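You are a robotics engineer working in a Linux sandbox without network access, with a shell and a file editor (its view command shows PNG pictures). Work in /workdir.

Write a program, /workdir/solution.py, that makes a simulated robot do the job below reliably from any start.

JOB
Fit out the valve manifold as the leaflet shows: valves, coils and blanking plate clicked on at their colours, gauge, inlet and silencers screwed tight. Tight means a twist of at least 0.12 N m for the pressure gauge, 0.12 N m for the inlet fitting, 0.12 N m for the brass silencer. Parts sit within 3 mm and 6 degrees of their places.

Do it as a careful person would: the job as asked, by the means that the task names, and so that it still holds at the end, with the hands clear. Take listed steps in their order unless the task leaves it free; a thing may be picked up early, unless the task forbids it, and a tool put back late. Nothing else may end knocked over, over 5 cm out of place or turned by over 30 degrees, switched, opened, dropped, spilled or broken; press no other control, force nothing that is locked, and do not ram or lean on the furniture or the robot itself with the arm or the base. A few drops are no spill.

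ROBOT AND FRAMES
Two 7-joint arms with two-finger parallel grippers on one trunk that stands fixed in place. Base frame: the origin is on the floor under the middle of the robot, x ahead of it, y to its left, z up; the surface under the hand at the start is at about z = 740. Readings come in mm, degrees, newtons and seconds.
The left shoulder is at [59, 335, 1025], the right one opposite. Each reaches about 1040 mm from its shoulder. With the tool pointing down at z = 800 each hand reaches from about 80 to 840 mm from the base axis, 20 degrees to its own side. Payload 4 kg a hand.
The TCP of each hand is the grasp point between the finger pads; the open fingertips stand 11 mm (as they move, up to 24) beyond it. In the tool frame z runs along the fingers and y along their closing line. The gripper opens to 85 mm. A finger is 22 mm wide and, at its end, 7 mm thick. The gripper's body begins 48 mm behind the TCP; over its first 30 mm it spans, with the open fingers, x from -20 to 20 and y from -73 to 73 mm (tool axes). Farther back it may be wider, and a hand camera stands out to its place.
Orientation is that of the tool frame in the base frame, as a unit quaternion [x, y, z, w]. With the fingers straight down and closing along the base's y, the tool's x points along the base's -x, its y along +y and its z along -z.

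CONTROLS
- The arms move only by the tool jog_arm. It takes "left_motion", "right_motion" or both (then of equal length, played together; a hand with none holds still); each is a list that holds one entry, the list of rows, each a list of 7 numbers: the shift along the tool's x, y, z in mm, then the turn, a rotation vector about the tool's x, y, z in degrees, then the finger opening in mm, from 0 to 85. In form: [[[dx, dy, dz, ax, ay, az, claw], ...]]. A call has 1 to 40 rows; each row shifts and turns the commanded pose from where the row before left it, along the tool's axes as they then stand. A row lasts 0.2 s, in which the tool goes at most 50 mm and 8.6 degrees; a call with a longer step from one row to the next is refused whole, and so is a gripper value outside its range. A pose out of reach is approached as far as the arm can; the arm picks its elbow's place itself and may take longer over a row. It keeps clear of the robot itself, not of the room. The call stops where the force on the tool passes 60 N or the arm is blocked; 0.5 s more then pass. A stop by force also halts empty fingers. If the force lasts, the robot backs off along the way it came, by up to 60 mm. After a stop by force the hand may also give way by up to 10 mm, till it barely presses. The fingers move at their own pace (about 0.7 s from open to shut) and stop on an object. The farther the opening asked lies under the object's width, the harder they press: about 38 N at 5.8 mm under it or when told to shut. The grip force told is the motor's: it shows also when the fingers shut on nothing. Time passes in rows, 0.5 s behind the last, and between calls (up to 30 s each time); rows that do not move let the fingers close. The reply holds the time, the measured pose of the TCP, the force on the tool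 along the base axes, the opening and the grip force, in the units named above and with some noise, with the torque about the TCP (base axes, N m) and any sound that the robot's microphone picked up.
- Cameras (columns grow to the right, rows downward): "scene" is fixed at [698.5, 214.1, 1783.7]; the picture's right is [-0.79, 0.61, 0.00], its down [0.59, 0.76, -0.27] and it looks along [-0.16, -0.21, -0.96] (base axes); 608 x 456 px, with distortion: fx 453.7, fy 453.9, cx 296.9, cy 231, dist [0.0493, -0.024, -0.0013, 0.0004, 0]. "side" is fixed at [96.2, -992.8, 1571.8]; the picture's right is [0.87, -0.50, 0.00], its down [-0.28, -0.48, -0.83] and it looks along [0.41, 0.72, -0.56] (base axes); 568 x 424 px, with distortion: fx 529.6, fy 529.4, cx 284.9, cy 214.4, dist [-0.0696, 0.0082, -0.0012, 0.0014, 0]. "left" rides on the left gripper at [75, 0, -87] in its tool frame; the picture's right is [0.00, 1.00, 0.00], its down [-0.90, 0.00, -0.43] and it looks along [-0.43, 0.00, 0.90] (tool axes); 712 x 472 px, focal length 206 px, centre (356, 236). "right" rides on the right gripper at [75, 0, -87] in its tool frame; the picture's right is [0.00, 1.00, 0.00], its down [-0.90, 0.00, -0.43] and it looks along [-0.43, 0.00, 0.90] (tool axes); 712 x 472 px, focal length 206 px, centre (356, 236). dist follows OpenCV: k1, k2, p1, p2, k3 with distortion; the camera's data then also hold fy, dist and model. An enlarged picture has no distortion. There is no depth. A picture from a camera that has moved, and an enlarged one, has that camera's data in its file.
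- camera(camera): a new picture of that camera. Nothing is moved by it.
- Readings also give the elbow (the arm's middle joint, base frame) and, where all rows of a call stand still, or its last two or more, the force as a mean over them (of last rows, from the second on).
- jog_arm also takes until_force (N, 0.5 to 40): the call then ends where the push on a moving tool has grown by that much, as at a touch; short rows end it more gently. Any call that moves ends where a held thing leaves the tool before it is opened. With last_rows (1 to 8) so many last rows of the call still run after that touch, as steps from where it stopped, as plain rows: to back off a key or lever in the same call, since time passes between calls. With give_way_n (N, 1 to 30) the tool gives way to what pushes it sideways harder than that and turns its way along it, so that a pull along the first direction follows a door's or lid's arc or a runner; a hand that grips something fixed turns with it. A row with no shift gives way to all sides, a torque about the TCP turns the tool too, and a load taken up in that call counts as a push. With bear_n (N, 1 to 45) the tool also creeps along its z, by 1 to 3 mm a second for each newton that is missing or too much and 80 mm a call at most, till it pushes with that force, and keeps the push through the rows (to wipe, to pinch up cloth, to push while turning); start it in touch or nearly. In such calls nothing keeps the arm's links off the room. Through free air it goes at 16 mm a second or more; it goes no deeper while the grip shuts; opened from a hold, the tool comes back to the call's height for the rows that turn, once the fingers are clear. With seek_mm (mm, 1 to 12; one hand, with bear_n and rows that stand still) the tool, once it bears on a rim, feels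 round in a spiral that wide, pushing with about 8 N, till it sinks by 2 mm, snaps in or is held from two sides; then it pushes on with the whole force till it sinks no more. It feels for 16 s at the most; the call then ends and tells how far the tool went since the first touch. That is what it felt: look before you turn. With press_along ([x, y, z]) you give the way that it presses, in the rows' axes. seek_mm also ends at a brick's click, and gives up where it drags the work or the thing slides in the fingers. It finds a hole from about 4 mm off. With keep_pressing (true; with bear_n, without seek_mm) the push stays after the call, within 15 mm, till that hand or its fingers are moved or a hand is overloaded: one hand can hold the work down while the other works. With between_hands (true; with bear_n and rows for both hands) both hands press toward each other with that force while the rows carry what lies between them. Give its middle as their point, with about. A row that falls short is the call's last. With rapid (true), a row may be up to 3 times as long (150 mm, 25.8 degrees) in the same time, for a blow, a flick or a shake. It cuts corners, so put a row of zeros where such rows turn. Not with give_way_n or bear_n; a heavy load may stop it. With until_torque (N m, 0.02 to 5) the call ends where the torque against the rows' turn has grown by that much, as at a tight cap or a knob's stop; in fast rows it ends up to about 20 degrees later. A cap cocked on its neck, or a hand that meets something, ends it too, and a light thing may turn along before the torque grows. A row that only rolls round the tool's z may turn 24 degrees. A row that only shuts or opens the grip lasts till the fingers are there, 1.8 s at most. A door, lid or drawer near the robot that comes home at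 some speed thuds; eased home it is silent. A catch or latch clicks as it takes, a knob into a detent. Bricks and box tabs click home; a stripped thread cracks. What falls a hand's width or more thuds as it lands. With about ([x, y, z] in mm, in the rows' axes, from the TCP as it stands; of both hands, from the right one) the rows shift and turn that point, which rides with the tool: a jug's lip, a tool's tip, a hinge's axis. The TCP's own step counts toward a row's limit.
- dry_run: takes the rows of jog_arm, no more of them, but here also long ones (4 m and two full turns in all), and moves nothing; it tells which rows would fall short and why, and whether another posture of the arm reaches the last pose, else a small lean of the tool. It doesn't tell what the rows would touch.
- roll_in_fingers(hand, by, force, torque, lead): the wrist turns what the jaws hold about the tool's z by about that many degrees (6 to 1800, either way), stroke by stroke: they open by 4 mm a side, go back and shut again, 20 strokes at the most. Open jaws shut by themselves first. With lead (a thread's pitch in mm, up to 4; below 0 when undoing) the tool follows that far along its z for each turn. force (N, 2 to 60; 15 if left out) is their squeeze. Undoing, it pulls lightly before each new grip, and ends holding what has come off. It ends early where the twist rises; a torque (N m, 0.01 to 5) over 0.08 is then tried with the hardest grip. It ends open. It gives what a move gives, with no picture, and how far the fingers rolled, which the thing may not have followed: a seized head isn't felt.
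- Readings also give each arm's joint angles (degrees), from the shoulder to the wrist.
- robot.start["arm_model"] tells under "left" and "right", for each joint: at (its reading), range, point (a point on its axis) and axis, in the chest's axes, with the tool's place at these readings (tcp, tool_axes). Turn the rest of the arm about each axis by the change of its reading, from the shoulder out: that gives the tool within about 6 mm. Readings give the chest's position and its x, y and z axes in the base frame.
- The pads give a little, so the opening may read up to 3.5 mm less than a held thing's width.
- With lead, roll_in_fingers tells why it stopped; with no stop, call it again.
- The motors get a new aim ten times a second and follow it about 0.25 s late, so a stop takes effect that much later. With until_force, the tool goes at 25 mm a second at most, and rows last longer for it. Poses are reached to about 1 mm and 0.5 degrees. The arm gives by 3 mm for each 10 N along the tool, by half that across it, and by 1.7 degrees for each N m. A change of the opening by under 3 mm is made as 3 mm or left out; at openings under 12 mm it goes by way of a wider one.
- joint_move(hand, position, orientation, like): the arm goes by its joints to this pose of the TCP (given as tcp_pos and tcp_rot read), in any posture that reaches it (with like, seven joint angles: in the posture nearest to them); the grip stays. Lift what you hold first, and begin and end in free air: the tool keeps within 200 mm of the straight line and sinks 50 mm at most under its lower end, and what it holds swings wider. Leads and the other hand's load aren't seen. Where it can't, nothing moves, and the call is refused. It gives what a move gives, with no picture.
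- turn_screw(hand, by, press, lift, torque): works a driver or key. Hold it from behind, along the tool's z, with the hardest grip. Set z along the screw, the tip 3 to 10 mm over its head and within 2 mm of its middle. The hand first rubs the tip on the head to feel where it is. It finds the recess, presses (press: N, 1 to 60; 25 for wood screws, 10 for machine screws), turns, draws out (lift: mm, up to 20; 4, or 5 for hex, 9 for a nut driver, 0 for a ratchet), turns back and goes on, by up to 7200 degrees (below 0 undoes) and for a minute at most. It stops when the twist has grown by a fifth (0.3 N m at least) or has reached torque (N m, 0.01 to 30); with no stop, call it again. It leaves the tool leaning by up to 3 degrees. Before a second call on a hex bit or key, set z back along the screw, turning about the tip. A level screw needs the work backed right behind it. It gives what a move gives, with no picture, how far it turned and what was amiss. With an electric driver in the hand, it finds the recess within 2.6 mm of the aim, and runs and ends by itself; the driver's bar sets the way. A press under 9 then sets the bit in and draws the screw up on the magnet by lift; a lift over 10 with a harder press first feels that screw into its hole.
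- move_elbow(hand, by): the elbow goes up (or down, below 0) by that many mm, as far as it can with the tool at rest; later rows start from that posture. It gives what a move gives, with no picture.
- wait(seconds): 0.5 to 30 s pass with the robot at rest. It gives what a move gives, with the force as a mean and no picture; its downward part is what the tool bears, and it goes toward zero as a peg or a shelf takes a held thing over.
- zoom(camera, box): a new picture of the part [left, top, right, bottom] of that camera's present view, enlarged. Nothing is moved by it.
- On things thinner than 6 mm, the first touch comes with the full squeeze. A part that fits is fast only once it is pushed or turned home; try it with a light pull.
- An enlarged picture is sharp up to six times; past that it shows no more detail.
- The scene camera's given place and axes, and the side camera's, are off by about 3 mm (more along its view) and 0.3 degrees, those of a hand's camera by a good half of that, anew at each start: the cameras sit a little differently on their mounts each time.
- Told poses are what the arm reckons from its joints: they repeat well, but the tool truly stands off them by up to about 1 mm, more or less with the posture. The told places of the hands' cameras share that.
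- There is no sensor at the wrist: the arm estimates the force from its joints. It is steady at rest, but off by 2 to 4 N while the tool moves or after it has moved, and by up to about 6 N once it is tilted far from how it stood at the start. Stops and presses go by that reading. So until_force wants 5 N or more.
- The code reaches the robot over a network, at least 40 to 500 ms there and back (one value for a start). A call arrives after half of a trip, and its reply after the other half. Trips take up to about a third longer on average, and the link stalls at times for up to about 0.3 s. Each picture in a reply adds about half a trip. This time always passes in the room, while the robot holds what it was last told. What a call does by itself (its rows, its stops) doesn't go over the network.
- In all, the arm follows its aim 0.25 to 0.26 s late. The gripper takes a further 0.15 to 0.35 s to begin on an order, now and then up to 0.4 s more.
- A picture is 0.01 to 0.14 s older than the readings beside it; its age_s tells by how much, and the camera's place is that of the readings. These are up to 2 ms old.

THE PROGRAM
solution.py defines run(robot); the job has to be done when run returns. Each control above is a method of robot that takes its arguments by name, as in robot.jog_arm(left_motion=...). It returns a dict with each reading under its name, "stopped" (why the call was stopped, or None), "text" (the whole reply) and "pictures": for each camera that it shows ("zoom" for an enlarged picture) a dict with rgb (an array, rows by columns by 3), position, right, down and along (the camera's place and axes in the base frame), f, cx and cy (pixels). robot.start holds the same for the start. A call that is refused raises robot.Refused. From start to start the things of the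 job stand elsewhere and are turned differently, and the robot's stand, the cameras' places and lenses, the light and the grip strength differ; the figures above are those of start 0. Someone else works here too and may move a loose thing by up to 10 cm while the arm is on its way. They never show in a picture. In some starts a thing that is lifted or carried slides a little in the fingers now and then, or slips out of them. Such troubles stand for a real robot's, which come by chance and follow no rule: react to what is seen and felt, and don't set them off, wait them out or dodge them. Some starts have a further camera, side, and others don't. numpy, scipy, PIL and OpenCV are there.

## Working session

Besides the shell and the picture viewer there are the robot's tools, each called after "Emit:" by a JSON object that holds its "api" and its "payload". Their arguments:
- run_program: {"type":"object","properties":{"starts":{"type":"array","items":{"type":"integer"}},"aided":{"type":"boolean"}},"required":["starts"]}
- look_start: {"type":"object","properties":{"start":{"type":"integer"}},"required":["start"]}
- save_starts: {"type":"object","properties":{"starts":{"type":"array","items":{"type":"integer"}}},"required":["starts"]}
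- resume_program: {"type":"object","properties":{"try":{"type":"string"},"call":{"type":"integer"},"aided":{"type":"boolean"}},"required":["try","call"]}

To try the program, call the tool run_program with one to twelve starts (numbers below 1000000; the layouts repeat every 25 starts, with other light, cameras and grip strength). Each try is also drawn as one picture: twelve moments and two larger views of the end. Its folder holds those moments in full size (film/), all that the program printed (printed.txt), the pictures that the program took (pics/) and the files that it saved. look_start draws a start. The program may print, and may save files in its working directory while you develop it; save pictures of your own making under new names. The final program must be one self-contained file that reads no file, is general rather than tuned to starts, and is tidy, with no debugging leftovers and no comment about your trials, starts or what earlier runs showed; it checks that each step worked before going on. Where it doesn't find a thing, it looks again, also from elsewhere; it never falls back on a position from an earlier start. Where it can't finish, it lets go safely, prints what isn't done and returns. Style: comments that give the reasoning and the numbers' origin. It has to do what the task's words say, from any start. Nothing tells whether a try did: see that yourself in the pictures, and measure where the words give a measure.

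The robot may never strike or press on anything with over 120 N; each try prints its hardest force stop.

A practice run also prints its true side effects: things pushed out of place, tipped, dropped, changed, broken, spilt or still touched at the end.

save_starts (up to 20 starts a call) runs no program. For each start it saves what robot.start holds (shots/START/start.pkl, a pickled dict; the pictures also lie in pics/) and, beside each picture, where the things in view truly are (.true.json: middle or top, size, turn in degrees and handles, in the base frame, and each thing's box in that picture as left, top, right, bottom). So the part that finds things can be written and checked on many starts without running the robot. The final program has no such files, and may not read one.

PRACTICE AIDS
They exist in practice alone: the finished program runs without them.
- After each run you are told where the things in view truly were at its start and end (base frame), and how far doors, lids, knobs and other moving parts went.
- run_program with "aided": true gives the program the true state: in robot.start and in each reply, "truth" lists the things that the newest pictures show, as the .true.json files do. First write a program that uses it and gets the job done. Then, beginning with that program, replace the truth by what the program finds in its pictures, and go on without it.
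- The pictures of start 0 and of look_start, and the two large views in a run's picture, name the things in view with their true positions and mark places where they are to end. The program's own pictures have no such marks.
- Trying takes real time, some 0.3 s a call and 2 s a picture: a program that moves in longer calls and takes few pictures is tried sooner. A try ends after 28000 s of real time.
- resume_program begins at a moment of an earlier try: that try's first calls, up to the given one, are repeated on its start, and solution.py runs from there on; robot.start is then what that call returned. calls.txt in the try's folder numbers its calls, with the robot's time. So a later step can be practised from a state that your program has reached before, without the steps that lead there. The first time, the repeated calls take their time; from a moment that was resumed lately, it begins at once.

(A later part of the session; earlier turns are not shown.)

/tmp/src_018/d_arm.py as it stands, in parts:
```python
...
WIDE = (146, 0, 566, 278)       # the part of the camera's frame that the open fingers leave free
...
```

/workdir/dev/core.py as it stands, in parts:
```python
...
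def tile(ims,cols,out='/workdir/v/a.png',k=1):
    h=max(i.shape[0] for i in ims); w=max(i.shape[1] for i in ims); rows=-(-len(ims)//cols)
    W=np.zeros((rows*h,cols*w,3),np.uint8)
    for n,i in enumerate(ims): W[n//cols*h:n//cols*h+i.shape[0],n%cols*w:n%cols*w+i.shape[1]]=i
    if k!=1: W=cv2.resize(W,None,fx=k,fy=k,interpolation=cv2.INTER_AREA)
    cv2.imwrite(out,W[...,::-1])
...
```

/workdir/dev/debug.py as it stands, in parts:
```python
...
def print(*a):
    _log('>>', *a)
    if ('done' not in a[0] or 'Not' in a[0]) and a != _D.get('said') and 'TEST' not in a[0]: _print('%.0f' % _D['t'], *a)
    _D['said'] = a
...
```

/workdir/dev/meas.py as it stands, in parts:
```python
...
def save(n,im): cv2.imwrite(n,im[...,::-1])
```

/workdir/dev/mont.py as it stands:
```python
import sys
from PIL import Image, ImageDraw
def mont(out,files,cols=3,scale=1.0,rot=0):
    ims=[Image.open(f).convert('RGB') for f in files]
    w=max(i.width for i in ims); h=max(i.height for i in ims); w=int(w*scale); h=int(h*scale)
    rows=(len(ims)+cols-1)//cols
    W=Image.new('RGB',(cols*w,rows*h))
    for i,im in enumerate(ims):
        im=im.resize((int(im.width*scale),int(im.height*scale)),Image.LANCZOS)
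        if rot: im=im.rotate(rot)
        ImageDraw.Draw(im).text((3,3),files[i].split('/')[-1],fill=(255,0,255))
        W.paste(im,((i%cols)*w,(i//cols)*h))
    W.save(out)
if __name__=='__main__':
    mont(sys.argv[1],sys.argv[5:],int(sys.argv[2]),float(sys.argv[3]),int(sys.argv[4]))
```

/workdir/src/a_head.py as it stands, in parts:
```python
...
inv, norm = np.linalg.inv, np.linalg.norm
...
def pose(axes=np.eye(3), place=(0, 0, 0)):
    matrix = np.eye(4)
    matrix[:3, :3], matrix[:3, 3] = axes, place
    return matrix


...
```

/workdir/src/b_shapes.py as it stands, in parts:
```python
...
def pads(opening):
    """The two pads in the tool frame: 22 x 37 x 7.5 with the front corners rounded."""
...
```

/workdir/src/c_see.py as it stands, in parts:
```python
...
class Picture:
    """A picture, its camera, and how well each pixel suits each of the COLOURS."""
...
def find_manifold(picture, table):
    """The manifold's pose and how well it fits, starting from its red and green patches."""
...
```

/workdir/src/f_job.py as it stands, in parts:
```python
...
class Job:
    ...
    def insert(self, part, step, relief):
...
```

Emit:
{"api": "run_program", "payload": {"starts": [12,1,7,9,10,11,25,28], "aided": true}}

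```text
start 12: the program ran to its end; ended at 1673 s after 642 calls; force stops 0; side effects: none; picture: runs/019_start12/film.png
truly, at the start (base frame, mm): inlet fitting middle [644.0, 242.0, 751.0], turned -53.0 degrees; pressure gauge middle [723.0, 316.0, 759.0], turned -168.0 degrees; brass silencer middle [516.0, 400.0, 750.0], turned 146.0 degrees; brass silencer middle [409.0, 237.0, 750.0], turned 74.0 degrees; red valve middle [710.0, 95.0, 751.0], turned 165.0 degrees; yellow valve middle [727.0, -59.0, 751.0], turned 98.0 degrees; green valve middle [723.0, 192.0, 751.0], turned -1.0 degrees; blanking plate middle [725.0, 4.0, 748.0], turned -117.0 degrees; red coil middle [469.0, -175.0, 753.0], turned 39.0 degrees; yellow coil middle [407.0, -31.0, 753.0], turned -152.0 degrees; green coil middle [420.0, -322.0, 753.0], turned 153.0 degrees; rod end middle [497.0, 615.0, 748.0], turned -90.0 degrees; rod end middle [567.0, 615.0, 748.0], turned -90.0 degrees; rod end middle [637.0, 615.0, 748.0], turned -90.0 degrees; blue cap middle [497.0, 690.0, 745.0], turned -90.0 degrees; blue cap middle [577.0, 690.0, 745.0], turned -90.0 degrees
truly, at the end (base frame, mm): inlet fitting middle [567.0, 185.0, 776.0], turned 99.0 degrees; pressure gauge middle [567.0, 125.0, 779.0], turned 116.0 degrees; brass silencer middle [541.0, -118.0, 781.0], turned 44.0 degrees; brass silencer middle [593.0, -118.0, 781.0], turned 58.0 degrees; red valve middle [567.0, 60.0, 797.0], turned -90.0 degrees; yellow valve middle [567.0, 20.0, 797.0], turned -90.0 degrees; green valve middle [567.0, -20.0, 797.0], turned -90.0 degrees; blanking plate middle [567.0, -60.0, 776.0], turned -90.0 degrees; red coil middle [584.0, 60.0, 811.0], turned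 -26.0 degrees; yellow coil middle [584.0, 20.0, 811.0], turned -47.0 degrees; green coil middle [584.0, -20.0, 811.0], turned 140.0 degrees; rod end middle [497.0, 615.0, 748.0], turned -90.0 degrees; rod end middle [567.0, 615.0, 748.0], turned -90.0 degrees; blue cap middle [497.0, 690.0, 745.0], turned -90.0 degrees; green gear shaft middle [547.0, -717.0, 788.0], turned -90.0 degrees; rod end middle [637.0, 615.0, 748.0], turned -90.0 degrees
508 inlet fitting: it slipped out of the fingers
1374 blanking plate: the fingers did not close on it
1592 green coil: it slipped out of the fingers
1673 The manifold is fitted out.
t 1673 calls 642 pics 109 cpu 350

start 1: the program ran to its end; ended at 1500 s after 628 calls; force stops 0; side effects: none; picture: runs/019_start1/film.png
truly, at the start (base frame, mm): inlet fitting middle [460.0, 64.0, 751.0], turned -169.0 degrees; pressure gauge middle [576.0, 392.0, 759.0], turned -46.0 degrees; brass silencer middle [386.0, 270.0, 750.0], turned -101.0 degrees; brass silencer middle [462.0, 227.0, 750.0], turned -93.0 degrees; red valve middle [688.0, 29.0, 751.0], turned 95.0 degrees; yellow valve middle [708.0, -96.0, 769.0], turned -94.0 degrees; green valve middle [671.0, 143.0, 751.0], turned 87.0 degrees; blanking plate middle [687.0, -46.0, 748.0], turned -74.0 degrees; red coil middle [639.0, -226.0, 753.0], turned -40.0 degrees; yellow coil middle [569.0, -261.0, 753.0], turned 60.0 degrees; green coil middle [509.0, -309.0, 753.0], turned 48.0 degrees
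truly, at the end (base frame, mm): inlet fitting middle [567.0, 135.0, 776.0], turned 75.0 degrees; pressure gauge middle [567.0, 75.0, 779.0], turned -48.0 degrees; brass silencer middle [541.0, -168.0, 781.0], turned 75.0 degrees; brass silencer middle [593.0, -168.0, 781.0], turned -75.0 degrees; red valve middle [567.0, 10.0, 797.0], turned -90.0 degrees; yellow valve middle [567.0, -30.0, 797.0], turned -90.0 degrees; green valve middle [567.0, -70.0, 797.0], turned -90.0 degrees; blanking plate middle [567.0, -110.0, 776.0], turned -90.0 degrees; red coil middle [584.0, 10.0, 811.0], turned -169.0 degrees; yellow coil middle [584.0, -30.0, 811.0], turned 27.0 degrees; green coil middle [584.0, -70.0, 811.0], turned -71.0 degrees; rod end middle [497.0, 565.0, 748.0], turned -90.0 degrees; rod end middle [567.0, 565.0, 748.0], turned -90.0 degrees; blue cap middle [497.0, 640.0, 745.0], turned -90.0 degrees; blue cap middle [577.0, 640.0, 745.0], turned -90.0 degrees; rod end middle [637.0, 565.0, 748.0], turned -90.0 degrees
235 rear silencer: the fingers did not close on it
1146 green valve: the fingers did not close on it
1500 The manifold is fitted out.
t 1500 calls 628 pics 125 cpu 342

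start 7: the program ran to its end; ended at 1370 s after 581 calls; force stops 0; side effects: none; picture: runs/019_start7/film.png
truly, at the start (base frame, mm): inlet fitting middle [526.0, -165.0, 751.0], turned -7.0 degrees; pressure gauge middle [618.0, 243.0, 759.0], turned -146.0 degrees; brass silencer middle [465.0, 137.0, 750.0], turned -27.0 degrees; brass silencer middle [578.0, 89.0, 750.0], turned -115.0 degrees; red valve middle [700.0, -50.0, 751.0], turned 142.0 degrees; yellow valve middle [778.0, -230.0, 751.0], turned 9.0 degrees; green valve middle [709.0, 111.0, 751.0], turned 120.0 degrees; blanking plate middle [757.0, -135.0, 748.0], turned 74.0 degrees; red coil middle [685.0, -352.0, 753.0], turned 77.0 degrees; yellow coil middle [512.0, -253.0, 753.0], turned -77.0 degrees; green coil middle [681.0, -401.0, 753.0], turned 17.0 degrees
truly, at the end (base frame, mm): inlet fitting middle [617.0, 35.0, 776.0], turned -75.0 degrees; pressure gauge middle [617.0, -25.0, 779.0], turned -163.0 degrees; brass silencer middle [591.0, -268.0, 781.0], turned -90.0 degrees; brass silencer middle [643.0, -268.0, 781.0], turned -29.0 degrees; red valve middle [617.0, -90.0, 797.0], turned -90.0 degrees; yellow valve middle [617.0, -130.0, 797.0], turned -90.0 degrees; green valve middle [617.0, -170.0, 797.0], turned -90.0 degrees; blanking plate middle [617.0, -210.0, 776.0], turned -90.0 degrees; red coil middle [634.0, -90.0, 811.0], turned 142.0 degrees; yellow coil middle [634.0, -130.0, 811.0], turned -142.0 degrees; green coil middle [634.0, -170.0, 811.0], turned 93.0 degrees; rod end middle [547.0, 465.0, 748.0], turned -90.0 degrees; blue cap middle [547.0, 540.0, 745.0], turned -90.0 degrees; rod end middle [617.0, 465.0, 748.0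], turned -90.0 degrees; blue cap middle [627.0, 540.0, 745.0], turned -90.0 degrees; rod end middle [687.0, 465.0, 748.0], turned -90.0 degrees
123 rear silencer: it slipped out of the fingers
1055 green valve: the fingers did not close on it
1370 The manifold is fitted out.
t 1370 calls 581 pics 89 cpu 233

start 9: the program ran to its end; ended at 1280 s after 473 calls; force stops 0; side effects: none; picture: runs/019_start9/film.png
truly, at the start (base frame, mm): inlet fitting middle [741.0, 79.0, 751.0], turned 173.0 degrees; pressure gauge middle [741.0, 199.0, 759.0], turned 76.0 degrees; brass silencer middle [569.0, 272.0, 750.0], turned -164.0 degrees; brass silencer middle [500.0, -3.0, 750.0], turned -173.0 degrees; red valve middle [754.0, -107.0, 751.0], turned -29.0 degrees; yellow valve middle [762.0, -339.0, 751.0], turned 39.0 degrees; green valve middle [773.0, -55.0, 751.0], turned -173.0 degrees; blanking plate middle [724.0, -171.0, 748.0], turned 109.0 degrees; red coil middle [655.0, -376.0, 753.0], turned -112.0 degrees; yellow coil middle [574.0, -384.0, 753.0], turned 152.0 degrees; green coil middle [502.0, -382.0, 753.0], turned -82.0 degrees
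truly, at the end (base frame, mm): inlet fitting middle [617.0, 35.0, 776.0], turned -74.0 degrees; pressure gauge middle [617.0, -25.0, 779.0], turned 3.0 degrees; brass silencer middle [591.0, -268.0, 781.0], turned -90.0 degrees; brass silencer middle [643.0, -268.0, 781.0], turned -90.0 degrees; red valve middle [617.0, -90.0, 797.0], turned -90.0 degrees; yellow valve middle [617.0, -130.0, 797.0], turned -90.0 degrees; green valve middle [617.0, -170.0, 797.0], turned -90.0 degrees; blanking plate middle [617.0, -210.0, 776.0], turned -90.0 degrees; red coil middle [634.0, -90.0, 811.0], turned -33.0 degrees; yellow coil middle [634.0, -130.0, 811.0], turned 69.0 degrees; green coil middle [634.0, -170.0, 811.0], turned -55.0 degrees; rod end middle [547.0, 465.0, 748.0], turned -90.0 degrees; blue cap middle [547.0, 540.0, 745.0], turned -90.0 degrees; rod end middle [617.0, 465.0, 748.0], turned -90.0 degrees; blue cap middle [627.0, 540.0, 745.0], turned -90.0 degrees; rod end middle [687.0, 465.0, 748.0], turned -90.0 degrees
1280 The manifold is fitted out.
t 1280 calls 473 pics 61 cpu 136

start 10: the program ran to its end; ended at 1429 s after 605 calls; force stops 0; side effects: none; picture: runs/019_start10/film.png
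truly, at the start (base frame, mm): inlet fitting middle [436.0, 334.0, 751.0], turned 38.0 degrees; pressure gauge middle [709.0, 276.0, 759.0], turned -69.0 degrees; brass silencer middle [638.0, 360.0, 750.0], turned 117.0 degrees; brass silencer middle [392.0, 149.0, 750.0], turned 64.0 degrees; red valve middle [745.0, 23.0, 769.0], turned -102.0 degrees; yellow valve middle [757.0, -205.0, 751.0], turned -2.0 degrees; green valve middle [723.0, 193.0, 751.0], turned 10.0 degrees; blanking plate middle [759.0, -85.0, 748.0], turned 30.0 degrees; red coil middle [677.0, -251.0, 753.0], turned -109.0 degrees; yellow coil middle [601.0, -266.0, 753.0], turned 74.0 degrees; green coil middle [682.0, -400.0, 753.0], turned 0.0 degrees
truly, at the end (base frame, mm): inlet fitting middle [617.0, 135.0, 776.0], turned 74.0 degrees; pressure gauge middle [617.0, 75.0, 779.0], turned 99.0 degrees; brass silencer middle [591.0, -168.0, 781.0], turned -136.0 degrees; brass silencer middle [643.0, -168.0, 781.0], turned 90.0 degrees; red valve middle [617.0, 10.0, 797.0], turned -90.0 degrees; yellow valve middle [617.0, -30.0, 797.0], turned -90.0 degrees; green valve middle [617.0, -70.0, 797.0], turned -90.0 degrees; blanking plate middle [617.0, -110.0, 776.0], turned -90.0 degrees; red coil middle [634.0, 10.0, 811.0], turned -105.0 degrees; yellow coil middle [634.0, -30.0, 811.0], turned 114.0 degrees; green coil middle [634.0, -70.0, 811.0], turned 102.0 degrees; rod end middle [547.0, 565.0, 748.0], turned -90.0 degrees; blue cap middle [547.0, 640.0, 745.0], turned -90.0 degrees; rod end middle [617.0, 565.0, 748.0], turned -90.0 degrees; blue cap middle [627.0, 640.0, 745.0], turned -90.0 degrees; rod end middle [687.0, 565.0, 748.0], turned -90.0 degrees
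265 front silencer: it slipped out of the fingers
658 pressure gauge: it slipped out of the fingers
881 red valve: it slipped out of the fingers
1429 The manifold is fitted out.
t 1429 calls 605 pics 98 cpu 221

start 11: the program ran to its end; ended at 1208 s after 508 calls; force stops 0; side effects: none; picture: runs/019_start11/film.png
truly, at the start (base frame, mm): inlet fitting middle [734.0, 274.0, 751.0], turned 55.0 degrees; pressure gauge middle [582.0, 360.0, 766.0], turned -90.0 degrees; brass silencer middle [540.0, 252.0, 752.0], turned -91.0 degrees; brass silencer middle [485.0, 230.0, 750.0], turned 78.0 degrees; red valve middle [737.0, 18.0, 751.0], turned -24.0 degrees; yellow valve middle [724.0, -168.0, 751.0], turned -135.0 degrees; green valve middle [705.0, 163.0, 751.0], turned -165.0 degrees; blanking plate middle [663.0, -69.0, 748.0], turned -17.0 degrees; red coil middle [592.0, -254.0, 753.0], turned 155.0 degrees; yellow coil middle [355.0, -159.0, 753.0], turned 176.0 degrees; green coil middle [542.0, -279.0, 753.0], turned -5.0 degrees
truly, at the end (base frame, mm): inlet fitting middle [567.0, 185.0, 776.0], turned 59.0 degrees; pressure gauge middle [567.0, 125.0, 779.0], turned -87.0 degrees; brass silencer middle [541.0, -118.0, 781.0], turned 72.0 degrees; brass silencer middle [593.0, -118.0, 781.0], turned 69.0 degrees; red valve middle [567.0, 60.0, 797.0], turned -90.0 degrees; yellow valve middle [567.0, 20.0, 797.0], turned -90.0 degrees; green valve middle [567.0, -20.0, 797.0], turned -90.0 degrees; blanking plate middle [567.0, -60.0, 776.0], turned -90.0 degrees; red coil middle [584.0, 60.0, 811.0], turned -53.0 degrees; yellow coil middle [584.0, 20.0, 811.0], turned 144.0 degrees; green coil middle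 [584.0, -20.0, 811.0], turned -144.0 degrees; rod end middle [497.0, 615.0, 748.0], turned -90.0 degrees; rod end middle [567.0, 615.0, 748.0], turned -90.0 degrees; blue cap middle [497.0, 690.0, 745.0], turned -90.0 degrees; green gear shaft middle [547.0, -717.0, 788.0], turned -90.0 degrees; rod end middle [637.0, 615.0, 748.0], turned -90.0 degrees
1208 The manifold is fitted out.
t 1208 calls 508 pics 65 cpu 157

start 25: the program ran to its end; ended at 1280 s after 504 calls; force stops 0; side effects: none; picture: runs/019_start25/film.png
truly, at the start (base frame, mm): inlet fitting middle [432.0, -21.0, 751.0], turned -83.0 degrees; pressure gauge middle [676.0, 354.0, 759.0], turned -153.0 degrees; brass silencer middle [564.0, 297.0, 750.0], turned -23.0 degrees; brass silencer middle [605.0, 150.0, 750.0], turned -73.0 degrees; red valve middle [723.0, -58.0, 751.0], turned 90.0 degrees; yellow valve middle [750.0, -290.0, 751.0], turned -101.0 degrees; green valve middle [773.0, 123.0, 751.0], turned 113.0 degrees; blanking plate middle [773.0, -187.0, 748.0], turned 133.0 degrees; red coil middle [652.0, -306.0, 753.0], turned 173.0 degrees; yellow coil middle [519.0, -240.0, 753.0], turned 19.0 degrees; green coil middle [625.0, -366.0, 753.0], turned -122.0 degrees
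truly, at the end (base frame, mm): inlet fitting middle [617.0, 85.0, 776.0], turned -66.0 degrees; pressure gauge middle [617.0, 25.0, 779.0], turned -172.0 degrees; brass silencer middle [591.0, -218.0, 781.0], turned 75.0 degrees; brass silencer middle [643.0, -218.0, 781.0], turned 150.0 degrees; red valve middle [617.0, -40.0, 797.0], turned -90.0 degrees; yellow valve middle [617.0, -80.0, 797.0], turned -90.0 degrees; green valve middle [617.0, -120.0, 797.0], turned -90.0 degrees; blanking plate middle [617.0, -160.0, 776.0], turned -90.0 degrees; red coil middle [634.0, -40.0, 811.0], turned -72.0 degrees; yellow coil middle [634.0, -80.0, 811.0], turned 97.0 degrees; green coil middle [634.0, -120.0, 811.0], turned 15.0 degrees; rod end middle [547.0, 515.0, 748.0], turned -90.0 degrees; blue cap middle [547.0, 590.0, 745.0], turned -90.0 degrees; rod end middle [617.0, 515.0, 748.0], turned -90.0 degrees; blue cap middle [627.0, 590.0, 745.0], turned -90.0 degrees; rod end middle [687.0, 515.0, 748.0], turned -90.0 degrees
1280 The manifold is fitted out.
t 1280 calls 504 pics 77 cpu 185

start 28: the program ran to its end; ended at 1489 s after 617 calls; force stops 0; side effects: none; picture: runs/019_start28/film.png
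truly, at the start (base frame, mm): inlet fitting middle [491.0, 39.0, 751.0], turned -90.0 degrees; pressure gauge middle [700.0, 316.0, 759.0], turned 137.0 degrees; brass silencer middle [416.0, 231.0, 750.0], turned 1.0 degrees; brass silencer middle [564.0, 212.0, 750.0], turned -27.0 degrees; red valve middle [716.0, 34.0, 751.0], turned -19.0 degrees; yellow valve middle [765.0, -145.0, 751.0], turned 97.0 degrees; green valve middle [757.0, 196.0, 751.0], turned -52.0 degrees; blanking plate middle [760.0, -56.0, 748.0], turned -66.0 degrees; red coil middle [526.0, -114.0, 753.0], turned -135.0 degrees; yellow coil middle [434.0, -207.0, 753.0], turned -135.0 degrees; green coil middle [680.0, -341.0, 753.0], turned -32.0 degrees; rod end middle [547.0, 565.0, 748.0], turned -90.0 degrees
truly, at the end (base frame, mm): inlet fitting middle [617.0, 135.0, 776.0], turned 54.0 degrees; pressure gauge middle [617.0, 75.0, 779.0], turned -170.0 degrees; brass silencer middle [591.0, -168.0, 781.0], turned 75.0 degrees; brass silencer middle [643.0, -168.0, 781.0], turned 2.0 degrees; red valve middle [617.0, 10.0, 797.0], turned -90.0 degrees; yellow valve middle [617.0, -30.0, 797.0], turned -90.0 degrees; green valve middle [617.0, -70.0, 797.0], turned -90.0 degrees; blanking plate middle [617.0, -110.0, 776.0], turned -90.0 degrees; red coil middle [634.0, 10.0, 811.0], turned -29.0 degrees; yellow coil middle [634.0, -30.0, 811.0], turned 132.0 degrees; green coil middle [634.0, -70.0, 811.0], turned 77.0 degrees; rod end middle [547.0, 565.0, 748.0], turned -90.0 degrees; blue cap middle [547.0, 640.0, 745.0], turned -90.0 degrees; rod end middle [617.0, 565.0, 748.0], turned -90.0 degrees; blue cap middle [627.0, 640.0, 745.0], turned -90.0 degrees; rod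 end middle [687.0, 565.0, 748.0], turned -90.0 degrees
257 rear silencer: held like this it can't be put in
1489 The manifold is fitted out.
t 1489 calls 617 pics 99 cpu 255
```

```bash
cd /workdir; python dev/lg.py 019_start12 1340 1390 2 | cut -c1-210 | grep -v 'fit base' | head -24; python dev/lg.py 019_start1/ 1 2 >/dev/null; for a in "019_start7 1035 1075" "019_start28 215 275"; do python dev/lg.py $a 2 | cut -c1-210 | head -32; done
```

```text
== 019_start12
1343 #439 . jog_ r 3 [557.1 -20.9 866.8] F [0.3 -0.1 -0.7] w 12.8
1345 #440 . jog_ r 9 uf [557.1 -19.8 828.5] F [0.4 1. 1.6] w 12.8
1347 #441 . jog_ r 3 [557.2 -20.9 827.9] F [0.2 1.1 2.6] w 12.8
1347 #441 press
1348 #442 . jog_ r 2 [557.2 -20.7 823.6] F [0.3 1.6 -0.2] w 12.8
1349 #443 . jog_ r 2 [557.9 -20.2 823.4] F [-0.3 -0.1 7.4] w 12.8
1350 #444 . jog_ r 2 [557.8 -20.1 823.2] F [-2.5 -1.7 15.3] w 12.8
1351 #445 . jog_ r 2 [557.6 -20.2 823. ] F [-4.3 -1.6 22. ] w 13.3
1352 #446 . jog_ r 2 [557.6 -20.3 822.2] F [-5.1 0. 28. ] w 12.8 HEARD snap
1353 #447 . jog_ r 2 [557.9 -19.1 822.4] F [-0.2 0.4 -0.1] w 12.8
1355 #448 . jog_ r 5 [557.8 -19.9 867.2] F [-1.1 -0.2 -0.2] w 12.8
1355 #448 >> green valve: done
1355 #448 -> right w 64 16 final tool [721.7 0.5 761.9] z[12 23 -97] x[43 86 26] to [567.1 -64. 791.8] z[0 26 -97] x[0 97 26]
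1358 #450 . jog_ r 11 [721.7 -0.1 867.6] F [-1.5 -0.5 0.3] w 12.8
1360 #451 . jog_ r 1 [721.6 -0.1 867.9] F [-1.5 -0.4 0.4] w 85.3
1360 #452 -> near [723.4 3.9 747.3] [724.8 2.2 739.3] z[0 0 100] x[89 -46 0] ERR [-0.2 -1.8 -0.7] truth tilt 0 yaw -117.0 q0.80/1.72 o071
1360 #452 -> right w 64 16 final tool [723. -1.3 761.9] z[12 23 -97] x[44 86 26] to [567.1 -64. 791.8] z[0 26 -97] x[0 97 26]
1360 #452 pick
1364 #454 . jog_ r 4 [722.8 -0.9 867.7] F [-1.4 0.4 -0.3] w 80.3
1369 #455 . jog_ r 23 uf [723.2 -0.7 762.1] F [-0.1 -0.6 0.2] w 80.3
1371 #456 . jog_ r 1 [723.6 0.4 765.8] F [-0.9 1.2 5.3] w 0.0
1374 #457 . jog_ r 1 [723.8 0.2 765.5] F [0.6 2.4 -0.8] w 80.0
1374 #457 >> blanking plate: the fingers did not close on it
== 019_start7
1035 #365 . jog_ r 17 [399.1 -480.6 1059.1] F [-0.2 0.9 0.5] w 13.2
1037 #366 . jog_ r 1 [399.4 -480.3 1059.1] F [-0.3 0.9 0.5] w 85.2
1041 #368 . jog_ l 16 [716.2 106.3 868. ] F [-0.6 -1.5 1.5] w 85.2
1041 #369 -> near [708.9 111.6 750.5] [728.7 90.5 750.1] z[-68 73 0] x[73 68 0] ERR [0. 0.8 -0.9] truth tilt 90 yaw 120.0 q0.82/1.74 o054
1041 #369 -> left w 64 16 stage tool [715. 105.3 761.8] z[18 -19 -97] x[66 -71 26] to [425.6 -197.7 762.9] z[-13 -22 -97] x[-48 -84 26]
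1041 #369 pick
1045 #371 . jog_ l 4 [715.1 104.7 868.3] F [2.7 -0.6 1.1] w 80.4
1050 #372 . jog_ l 23 uf [714. 105.6 760.7] F [1. -1.3 0.5] w 80.4
1051 #373 . jog_ l 3 [714.7 105.5 761.1] F [-0.2 -0.9 0.4] w 80.4
1053 #374 . jog_ l 1 [716.3 106.2 765.7] F [-1. -0.3 6.2] w 0.0
1055 #375 . jog_ l 1 [716.2 106.4 765.4] F [0.4 -0.8 2. ] w 80.9
1055 #375 >> green valve: the fingers did not close on it
1055 #375 survey
1060 #377 . jog_ l 22 [589.9 257.1 1117.5] F [0. -1. 2.2] w 80.9
1062 #378 . jog_ l 3 [590.5 260. 1119.4] F [1.2 -2.2 -0.5] w 80.9
1063 #379 . jog_ l 1 [590.6 259.8 1119.8] F [1.8 -1.3 0.5] w 85.2
1066 #381 . jog_ r 14 [590.2 -260.3 1119. ] F [-0.4 -0.3 0.8] w 85.2
1066 #384 -> near [685. -352.5 753.2] [685.7 -352.8 740.1] z[0 0 100] x[99 14 0] ERR [0.7 -0.8 0.1] truth tilt 0 yaw 77.0 q0.82/1.68 o055
1066 #385 -> near [513.1 -253.7 753.2] [513.1 -254.1 740.2] z[0 0 100] x[100 2 0] ERR [1.1 -1.1 0.2] truth tilt 0 yaw -77.0 q0.90/1.56 o056
1066 #386 -> near [682.2 -402.2 753.2] [682. -402.2 740.1] z[0 0 100] x[100 9 0] ERR [1. -1.2 0.1] truth tilt 0 yaw 17.0 q0.79/1.63 o057
1066 #387 -> near [756.6 -132.8 748.2] [757.5 -134.8 739.5] z[0 0 100] x[-96 27 0] ERR [0.5 0.2 -0.5] truth tilt 0 yaw 74.0 q0.90/1.85 o058
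1066 #388 -> near [746.4 62.5 751.2] [775.1 57.8 750.9] z[-99 15 0] x[15 99 0] ERR [-0.6 1. -0.1] truth tilt 90 yaw -98.0 q0.78/1.66 o059
1066 #388 -> right w 64 16 final tool [749.1 61.6 762.9] z[60 -9 -79] x[-78 12 -61] to [617.5 -182.1 795.4] z[0 79 -61] x[0 61 79]
== 019_start28
217 #89 . jog_ l 16 uf [426.8 -19.4 768.8] F [1.2 -2. -0.1] w 17.6
219 #90 . jog_ l 1 [426.6 -20.2 769.2] F [0. -1.3 -0.1] w 32.8
220 #91 . jog_ l 5 [427.4 -19.4 814.2] F [0.1 0.3 0.3] w 32.8
220 #91 -> left w 24.2 16 final tool [418.8 -24.8 766.5] z[-62 -36 -70] x[61 35 -71] to [643.7 -150.5 792.3] z[0 -79 -61] x[0 -61 79]
223 #93 . jog_ l 8 [418.7 -24.8 837.3] F [0.4 -2.1 1.5] w 32.8
225 #94 . jog_ l 1 [418.5 -24.7 837. ] F [0.4 -2. 1.5] w 85.0
225 #95 -> near [409.7 -30.1 749.9] [391.5 -40.2 752.6] z[87 47 -14] x[-48 88 0] ERR [-2.8 -3.1 -0.3] truth tilt 98 yaw 28.0 q0.51/1.18 o029
225 #95 -> left w 24.2 16 final tool [419.5 -25.1 766.2] z[-63 -34 -70] x[62 33 -71] to [643.7 -150.5 792.3] z[0 -79 -61] x[0 -61 79]
225 #95 pick
228 #97 . jog_ l 3 [419.8 -25.2 838.6] F [-0.7 -1.3 2. ] w 40.2
232 #98 . jog_ l 16 uf [419.3 -25.7 766.3] F [-0.7 -1.7 2.4] w 40.2
234 #99 . jog_ l 1 [419.3 -25.8 766.5] F [-0.7 -2. 2.8] w 24.2
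234 #99 insert rear silencer
239 #101 . jog_ l 25 [643.6 -150.1 841.8] F [0.1 -0.4 0.4] w 24.2
241 #102 . jog_ l 6 uf [644.1 -150.1 818.8] F [-0.8 -1.3 1.1] w 24.2
241 #103 -> [642.8 -169.1 792.2] z[2 2 100] x[100 0 -2] held [-9.6 1.3 31.3] z[78 -3 -62] x[-2 -100 1] ERR [-0.7 -1.7 -1.3] truth tilt 2 yaw 90.0 q0.63/1.31 o030
241 #103 fit base q0.75 [-1.5 -1.1 0.2]
241 #103 let_go
246 #105 . jog_ l 18 [410. -110.8 864.6] F [1.5 -1.2 -0.1] w 24.2
252 #106 . jog_ l 23 uf [409.6 -110.2 765.3] F [-0.3 -1.2 2.5] w 24.2 STOP row22 touch
253 #107 . jog_ l 4 uf [409.2 -110.2 765.2] F [-0.5 -1.2 1.5] w 24.2 STOP row3 touch
254 #108 . jog_ l 2 [409.8 -109.9 766.7] F [-1.2 -0.3 0.7] w 24.2
255 #109 . jog_ l 1 [409.3 -110.1 766.7] F [0.4 -1. 1.6] w 41.0
257 #110 . jog_ l 5 [409.6 -109.8 811.3] F [-0.6 -0.9 0.6] w 41.0
257 #110 >> rear silencer: held like this it can't be put in
257 #110 survey
258 #111 . jog_ l 1 [409.5 -109.6 836.5] F [0.5 -1.1 1.1] w 41.0
263 #112 . move l 0  [409.6 -109.9 836.6] F [0.4 -1.3 0.9] w 41.0
268 #114 . jog_ l 18 [590.8 260.4 1119.2] F [-0.6 -1.4 0.1] w 41.0
269 #115 . jog_ l 1 [590.8 260.1 1119.4] F [-0.4 -1.1 0.2] w 85.0
273 #117 . jog_ r 14 [589.2 -259.1 1118.9] F [0.3 -1.2 0.2] w 85.0
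```

```bash
cd /workdir && grep -n -B12 -A14 'did not close' runs/019_start1/log.txt | grep -v 'posture\|travel\|recognise\|first_step\|feel_down' | sed 's/  */ /g' | cut -c1-200
```

```text
188- 224.3 #108 -> near [ 430.1 -200.9 751. ] [ 429.5 -222.4 753.8] z[ 1 99 -14] x[-100 1 0] ERR [-0.3 0.8 0.8] truth tilt 98 yaw 90.0 q0.48/1.21 o030_rear_silencer.jpg
190- 224.3 #108 -> right w 24.2 16 final tool [ 429.8 -190.6 767.3] z[ -1 -71 -70] x[ 1 70 -71] to [ 597.8 -186. 793.4] z[-20 77 -61] x[-16 59 79]
191- 224.3 #108 pick 
193- 228.1 #110 . jog_ r 3 [ 429.7 -191.1 838.9] F [ 1.7 -2.5 1.4] w 40.1
196- 231.8 #111 . jog_ r 16 {'until_force': 8} [ 429.7 -190.7 767.6] F [ 2.3 -0.5 1.5] w 40.1
197- 233.6 #112 . jog_ r 1 [ 430.2 -190. 769.4] F [ 1.4 -0.4 2.5] w 17.7
198- 234.9 #113 . jog_ r 1 [ 429.2 -191. 767.1] F [ 1.2 -0.3 2.1] w 40.5
199: 234.9 #113 >> rear silencer: the fingers did not close on it
200- 234.9 #113 advance rear silencer
201- 234.9 #113 survey
203- 238.3 #115 . jog_ l 14 [ 590.4 260.5 1119.9] F [-1.7 1.3 -2.3] w 85.3
206- 242.6 #117 . jog_ r 18 [ 589.8 -261. 1121.5] F [ 0.3 -0.3 -0.4] w 40.5
208- 244.1 #118 . jog_ r 1 [ 589.7 -261. 1121.6] F [ 0.3 -0.4 -0.4] w 84.7
210- 244.1 #121 -> near [ 871.1 -165.2 751.7] None NONE q0.11/0.68 o031_red_valve.jpg
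212- 244.1 #122 -> near [852.5 68. 751.7] None NONE q0.12/0.64 o032_red_valve.jpg
--
713-1134.2 #406 -> near [409.6 189.8 751.7] [396.8 214.5 751.1] z[ 50 -86 0] x[-86 -50 0] ERR [ 1.4 -0.6 0.1] truth tilt 90 yaw -72.0 q0.78/1.66 o078_green_valve.jpg
715-1134.2 #406 -> right w 64 16 final tool [410. 191.8 763.1] z[-31 53 -79] x[ 40 -69 -61] to [567.4 -82.7 795.9] z[ 0 79 -61] x[ 0 61 79]
716-1134.2 #406 pick 
718-1138.2 #408 . jog_ r 4 [409.7 191.3 867.7] F [-1. -0.3 1.2] w 79.9
721-1143.2 #409 . jog_ r 22 {'until_force': 8} [410.3 192.1 763.3] F [-1. -0.9 0.1] w 79.9
722-1144.9 #410 . jog_ r 1 [411.5 192.6 765.5] F [ 1.2 -0.3 1.8] w 0.0
723-1146.5 #411 . jog_ r 1 [409.9 191.9 763.8] F [-2.3 -1.2 1. ] w 79.9
724:1146.5 #411 >> green valve: the fingers did not close on it
725-1146.5 #411 advance green valve
726-1146.5 #411 survey
728-1149.9 #413 . jog_ l 14 [ 590.2 259.2 1119.4] F [-0.9 -0.2 -1.2] w 85.3
731-1157.3 #415 . jog_ r 34 [ 589.9 -261.5 1119.9] F [-0.1 -1.6 1.3] w 79.9
733-1158.5 #416 . jog_ r 1 [ 589.9 -261.6 1119.8] F [-0.3 -1.6 1.1] w 85.3
735-1158.5 #419 -> near [ 638. -226.5 753.7] [ 638.2 -226.1 740.7] z[ 0 0 100] x[100 -2 0] ERR [-0.8 -0.1 0.7] truth tilt 0 yaw -40.0 q0.87/1.70 o079_red_coil.jpg
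737-1158.5 #420 -> near [ 568.4 -261.8 753.7] [ 568.6 -261.6 740.7] z[ 0 0 100] x[100 -1 0] ERR [-0.4 -0.6 0.7] truth tilt 0 yaw 60.0 q0.81/1.57 o080_yellow_coil.jpg
```

```bash
cd /workdir && grep -A12 '244.1 #122' runs/019_start1/log.txt | grep silencer.jpg | sed 's/  */ /g' | cut -c1-200; python dev/mont.py v/a.png 2 1 0 runs/019_start28/o029* runs/019_start28/o030* runs/019_start1/o030* runs/019_start1/o029*
```

```text
(no output)
```

View /workdir/v/a.png

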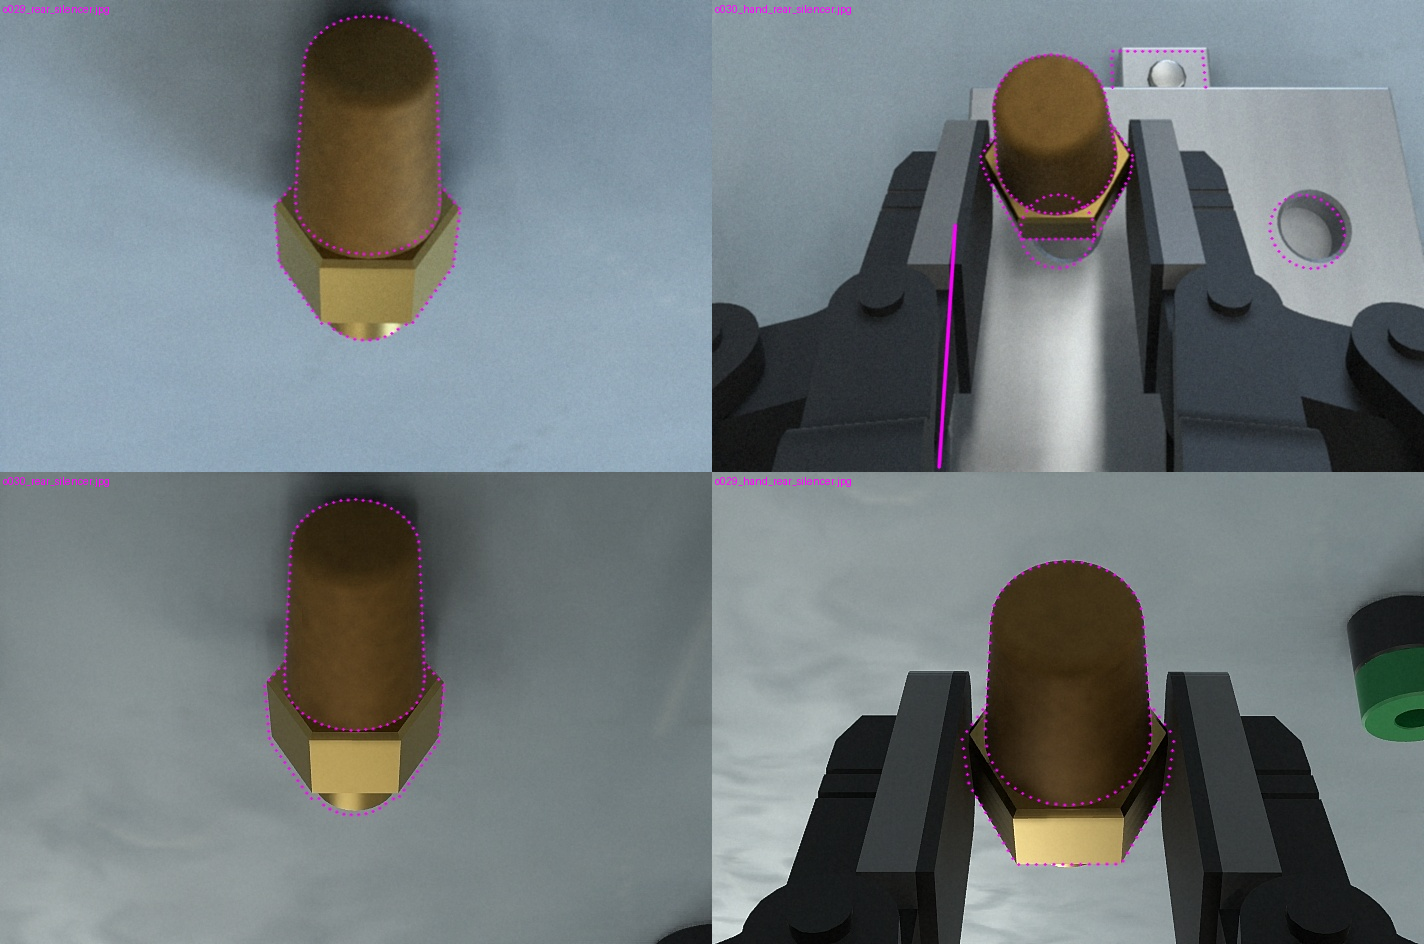

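```bash
cd /workdir && ls shots | sort -n | tr '\n' ' '; echo; grep -h '>>' runs/01[5-9]*/log.txt | sed 's/.*>> //; s/^[a-z ]*: //; s/ at \[.*//' | sort | uniq -c | sort -rn | head -30
```

```text
0 1 2 3 4 5 6 7 8 9 10 11 12 
    215 done
    130 there is no room to take it
     43 TEST DROP
     26 it doesn't look the same twice
     22 it slipped out of the fingers
     18 it doesn't go in
     16 The manifold is fitted out.
      7 held like this it can't be put in
      6 the fingers did not close on it
      5 it is not in its seat
      2 the left arm was stopped: stopped in row 5 (left hand): the held thing left the tool; the commanded pose is now the measured one
      1 the right arm was stopped: stopped in row 8 (right hand): the held thing left the tool; the commanded pose is now the measured one
      1 the right arm was stopped: stopped in row 5 (right hand): the held thing left the tool; the commanded pose is now the measured one
      1 the left arm was stopped: stopped in row 6 (left hand): the held thing left the tool; the commanded pose is now the measured one
      1 the left arm was stopped: stopped in row 10 (left hand): the held thing left the tool; the commanded pose is now the measured one
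      1 the left arm can't reach the pose
      1 something is on the spot where it was to be put
      1 it is the wrong way round
      1 it is no longer where it was
      1 it doesn't sit in the fingers as it should
      1 Not done: rear silencer
      1 Not done: pressure gauge, blanking plate
      1 Not done: green coil
      1 Not done: blanking plate
```

Emit:
{"api": "save_starts", "payload": {"starts": [100,101,102,103,104,105,106,107,108,109,110,111,112,125,126,127,128,129,130,131]}}

```text
shots/100: start.pkl, pics/000_scene.true.json, pics/000_right.true.json, pics/000_left.true.json, pics/000_side.true.json
shots/101: start.pkl, pics/000_scene.true.json, pics/000_right.true.json, pics/000_left.true.json, pics/000_side.true.json
shots/102: start.pkl, pics/000_scene.true.json, pics/000_right.true.json, pics/000_left.true.json, pics/000_side.true.json
shots/103: start.pkl, pics/000_scene.true.json, pics/000_right.true.json, pics/000_left.true.json, pics/000_side.true.json
shots/104: start.pkl, pics/000_scene.true.json, pics/000_right.true.json, pics/000_left.true.json, pics/000_side.true.json
shots/105: start.pkl, pics/000_scene.true.json, pics/000_right.true.json, pics/000_left.true.json, pics/000_side.true.json
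shots/106: start.pkl, pics/000_scene.true.json, pics/000_right.true.json, pics/000_left.true.json, pics/000_side.true.json
shots/107: start.pkl, pics/000_scene.true.json, pics/000_right.true.json, pics/000_left.true.json, pics/000_side.true.json
shots/108: start.pkl, pics/000_scene.true.json, pics/000_right.true.json, pics/000_left.true.json, pics/000_side.true.json
shots/109: start.pkl, pics/000_scene.true.json, pics/000_right.true.json, pics/000_left.true.json, pics/000_side.true.json
shots/110: start.pkl, pics/000_scene.true.json, pics/000_right.true.json, pics/000_left.true.json, pics/000_side.true.json
shots/111: start.pkl, pics/000_scene.true.json, pics/000_right.true.json, pics/000_left.true.json, pics/000_side.true.json
shots/112: start.pkl, pics/000_scene.true.json, pics/000_right.true.json, pics/000_left.true.json, pics/000_side.true.json
shots/125: start.pkl, pics/000_scene.true.json, pics/000_right.true.json, pics/000_left.true.json, pics/000_side.true.json
shots/126: start.pkl, pics/000_scene.true.json, pics/000_right.true.json, pics/000_left.true.json, pics/000_side.true.json
shots/127: start.pkl, pics/000_scene.true.json, pics/000_right.true.json, pics/000_left.true.json, pics/000_side.true.json
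shots/128: start.pkl, pics/000_scene.true.json, pics/000_right.true.json, pics/000_left.true.json, pics/000_side.true.json
shots/129: start.pkl, pics/000_scene.true.json, pics/000_right.true.json, pics/000_left.true.json, pics/000_side.true.json
shots/130: start.pkl, pics/000_scene.true.json, pics/000_right.true.json, pics/000_left.true.json, pics/000_side.true.json
shots/131: start.pkl, pics/000_scene.true.json, pics/000_right.true.json, pics/000_left.true.json, pics/000_side.true.json
```

Emit:
{"api": "save_starts", "payload": {"starts": [132,133,134,135,136,137,150,151,152,153,154,155,156,157,158,159,160,161,162,175]}}

```text
shots/132: start.pkl, pics/000_scene.true.json, pics/000_right.true.json, pics/000_left.true.json, pics/000_side.true.json
shots/133: start.pkl, pics/000_scene.true.json, pics/000_right.true.json, pics/000_left.true.json, pics/000_side.true.json
shots/134: start.pkl, pics/000_scene.true.json, pics/000_right.true.json, pics/000_left.true.json, pics/000_side.true.json
shots/135: start.pkl, pics/000_scene.true.json, pics/000_right.true.json, pics/000_left.true.json, pics/000_side.true.json
shots/136: start.pkl, pics/000_scene.true.json, pics/000_right.true.json, pics/000_left.true.json, pics/000_side.true.json
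shots/137: start.pkl, pics/000_scene.true.json, pics/000_right.true.json, pics/000_left.true.json, pics/000_side.true.json
shots/150: start.pkl, pics/000_scene.true.json, pics/000_right.true.json, pics/000_left.true.json, pics/000_side.true.json
shots/151: start.pkl, pics/000_scene.true.json, pics/000_right.true.json, pics/000_left.true.json, pics/000_side.true.json
shots/152: start.pkl, pics/000_scene.true.json, pics/000_right.true.json, pics/000_left.true.json, pics/000_side.true.json
shots/153: start.pkl, pics/000_scene.true.json, pics/000_right.true.json, pics/000_left.true.json, pics/000_side.true.json
shots/154: start.pkl, pics/000_scene.true.json, pics/000_right.true.json, pics/000_left.true.json, pics/000_side.true.json
shots/155: start.pkl, pics/000_scene.true.json, pics/000_right.true.json, pics/000_left.true.json, pics/000_side.true.json
shots/156: start.pkl, pics/000_scene.true.json, pics/000_right.true.json, pics/000_left.true.json, pics/000_side.true.json
shots/157: start.pkl, pics/000_scene.true.json, pics/000_right.true.json, pics/000_left.true.json, pics/000_side.true.json
shots/158: start.pkl, pics/000_scene.true.json, pics/000_right.true.json, pics/000_left.true.json, pics/000_side.true.json
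shots/159: start.pkl, pics/000_scene.true.json, pics/000_right.true.json, pics/000_left.true.json, pics/000_side.true.json
shots/160: start.pkl, pics/000_scene.true.json, pics/000_right.true.json, pics/000_left.true.json, pics/000_side.true.json
shots/161: start.pkl, pics/000_scene.true.json, pics/000_right.true.json, pics/000_left.true.json, pics/000_side.true.json
shots/162: start.pkl, pics/000_scene.true.json, pics/000_right.true.json, pics/000_left.true.json, pics/000_side.true.json
shots/175: start.pkl, pics/000_scene.true.json, pics/000_right.true.json, pics/000_left.true.json, pics/000_side.true.json
```

Emit:
{"api": "save_starts", "payload": {"starts": [176,177,178,179,180,181,182,183,184,185,186,187,200,201,202,203,204,205,206,207]}}

```text
shots/176: start.pkl, pics/000_scene.true.json, pics/000_right.true.json, pics/000_left.true.json, pics/000_side.true.json
shots/177: start.pkl, pics/000_scene.true.json, pics/000_right.true.json, pics/000_left.true.json, pics/000_side.true.json
shots/178: start.pkl, pics/000_scene.true.json, pics/000_right.true.json, pics/000_left.true.json, pics/000_side.true.json
shots/179: start.pkl, pics/000_scene.true.json, pics/000_right.true.json, pics/000_left.true.json, pics/000_side.true.json
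shots/180: start.pkl, pics/000_scene.true.json, pics/000_right.true.json, pics/000_left.true.json, pics/000_side.true.json
shots/181: start.pkl, pics/000_scene.true.json, pics/000_right.true.json, pics/000_left.true.json, pics/000_side.true.json
shots/182: start.pkl, pics/000_scene.true.json, pics/000_right.true.json, pics/000_left.true.json, pics/000_side.true.json
shots/183: start.pkl, pics/000_scene.true.json, pics/000_right.true.json, pics/000_left.true.json, pics/000_side.true.json
shots/184: start.pkl, pics/000_scene.true.json, pics/000_right.true.json, pics/000_left.true.json, pics/000_side.true.json
shots/185: start.pkl, pics/000_scene.true.json, pics/000_right.true.json, pics/000_left.true.json, pics/000_side.true.json
shots/186: start.pkl, pics/000_scene.true.json, pics/000_right.true.json, pics/000_left.true.json, pics/000_side.true.json
shots/187: start.pkl, pics/000_scene.true.json, pics/000_right.true.json, pics/000_left.true.json, pics/000_side.true.json
shots/200: start.pkl, pics/000_scene.true.json, pics/000_right.true.json, pics/000_left.true.json, pics/000_side.true.json
shots/201: start.pkl, pics/000_scene.true.json, pics/000_right.true.json, pics/000_left.true.json, pics/000_side.true.json
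shots/202: start.pkl, pics/000_scene.true.json, pics/000_right.true.json, pics/000_left.true.json, pics/000_side.true.json
shots/203: start.pkl, pics/000_scene.true.json, pics/000_right.true.json, pics/000_left.true.json, pics/000_side.true.json
shots/204: start.pkl, pics/000_scene.true.json, pics/000_right.true.json, pics/000_left.true.json, pics/000_side.true.json
shots/205: start.pkl, pics/000_scene.true.json, pics/000_right.true.json, pics/000_left.true.json, pics/000_side.true.json
shots/206: start.pkl, pics/000_scene.true.json, pics/000_right.true.json, pics/000_left.true.json, pics/000_side.true.json
shots/207: start.pkl, pics/000_scene.true.json, pics/000_right.true.json, pics/000_left.true.json, pics/000_side.true.json
```

```bash
cd /workdir && cat > dev/t24.py <<'EOF'
import sys,pickle,os,json; sys.path.insert(0,'/workdir/dev')
from core import *
rows=[]
for n in sorted(map(int,os.listdir('/workdir/shots'))):
    S=pickle.load(open('/workdir/shots/%d/start.pkl'%n,'rb'))
    for side in ('left','right'):
        c=S['pictures'][side]; rgb=np.ascontiguousarray(c['rgb'],np.uint8); l,t,r,b=WIDE; sub=rgb[t:b,l:r]
        tint=np.median(sub.reshape(-1,3),0); g=sub.astype(np.float32).mean(2)
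        noise=np.median(abs(g-cv2.GaussianBlur(g,(0,0),1.2))); gr=norm(np.gradient(cv2.GaussianBlur(g,(0,0),0.5)),axis=0); gr2=norm(np.gradient(cv2.GaussianBlur(g,(0,0),1.5)),axis=0)
        k=712/420; big=cv2.resize(sub,None,fx=k,fy=k,interpolation=cv2.INTER_CUBIC)
        eye=pose(np.c_[c['right'],c['down'],c['along']],c['position']); pic=Picture(big,eye,c['f']*k,(np.array([c['cx']-l,c['cy']-t]))*k-0.5,tint)
        sc,M=find_manifold(pic,740.)
        sh=pads(85); T=pose(Rotation.from_quat(S[side+'_tcp_rot']).as_matrix(),S[side+'_tcp_pos'])
        rows.append((n,side=='left',tint[1],np.log(tint[0]/tint[1]),np.log(tint[2]/tint[1]),noise,np.percentile(gr,99.5)/np.percentile(gr2,99.5),(sub.max(2)>=250).mean()*100,sc,M[2,3],S['chest position'][2],S['chest position'][0]))
R=np.array(rows,float); np.save('/workdir/v/light.npy',R)
names='n left green r/g b/g noise sharp sat manifold tablez chestz chestx'.split()
for k in range(2,12):
    o=np.argsort(R[:,k]); old=R[R[:,0]<13,k]
    print(names[k],'seen %.2f..%.2f'%(old.min(),old.max()),'| low',[(int(R[i,0]),round(R[i,k],2).item()) for i in o[:4]],'high',[(int(R[i,0]),round(R[i,k],2).item()) for i in o[-4:]])
best=np.maximum(R[::2,8],R[1::2,8]); o=np.argsort(best); print([(int(R[2*i,0]),best[i].round(2).item()) for i in o[:12]])
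EOF
python dev/t24.py
```

```text
green seen 126.00..215.00 | low [(109, 115.0), (8, 126.0), (133, 126.0), (106, 127.0)] high [(125, 219.0), (160, 222.0), (125, 224.0), (104, 225.0)]
r/g seen -0.16..0.12 | low [(11, -0.16), (200, -0.16), (129, -0.15), (178, -0.15)] high [(110, -0.01), (176, -0.01), (128, -0.01), (4, 0.12)]
b/g seen -0.06..0.08 | low [(4, -0.06), (151, -0.04), (128, -0.02), (106, -0.02)] high [(183, 0.11), (203, 0.12), (201, 0.13), (200, 0.14)]
noise seen 0.39..1.33 | low [(177, 0.39), (8, 0.39), (107, 0.4), (181, 0.41)] high [(129, 1.35), (136, 1.36), (186, 1.36), (109, 1.37)]
sharp seen 1.54..2.41 | low [(183, 1.43), (201, 1.46), (137, 1.5), (206, 1.51)] high [(205, 2.37), (0, 2.41), (180, 2.51), (162, 2.55)]
sat seen 0.00..1.15 | low [(7, 0.0), (7, 0.0), (5, 0.0), (4, 0.0)] high [(125, 2.29), (125, 9.76), (160, 12.69), (104, 13.88)]
manifold seen 0.34..0.61 | low [(107, 0.0), (136, 0.0), (183, 0.3), (132, 0.3)] high [(1, 0.6), (180, 0.6), (8, 0.61), (205, 0.62)]
tablez seen 737.00..745.46 | low [(107, 0.0), (136, 0.0), (128, 736.05), (161, 736.18)] high [(176, 746.55), (187, 746.79), (201, 746.86), (157, 748.9)]
chestz seen 1024.70..1025.00 | low [(102, 1024.6), (102, 1024.6), (125, 1024.6), (125, 1024.6)] high [(9, 1025.0), (9, 1025.0), (200, 1025.0), (200, 1025.0)]
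chestx seen -0.10..0.10 | low [(187, -0.2), (187, -0.2), (2, -0.1), (2, -0.1)] high [(156, 0.2), (156, 0.2), (105, 0.3), (105, 0.3)]
[(158, 0.36), (203, 0.39), (157, 0.39), (152, 0.4), (127, 0.41), (104, 0.41), (129, 0.42), (2, 0.43), (159, 0.44), (181, 0.44), (177, 0.44), (183, 0.44)]
```

```bash
cd /workdir && cat > /tmp/t.py <<'EOF'
import sys,pickle; sys.path.insert(0,'/workdir/dev')
from core import *
ims=[]
for n in (104,160,109,200,183,158,107,136):
    S=pickle.load(open('/workdir/shots/%d/start.pkl'%n,'rb'))
    for side in ('left','right'):
        l,t,r,b=WIDE; im=np.ascontiguousarray(S['pictures'][side]['rgb'][t:b,l:r]); cv2.putText(im,'%d %s'%(n,side),(4,14),0,0.5,(255,0,255),1); ims.append(im)
tile(ims,4)
EOF
python /tmp/t.py
```

```text
(no output)
```

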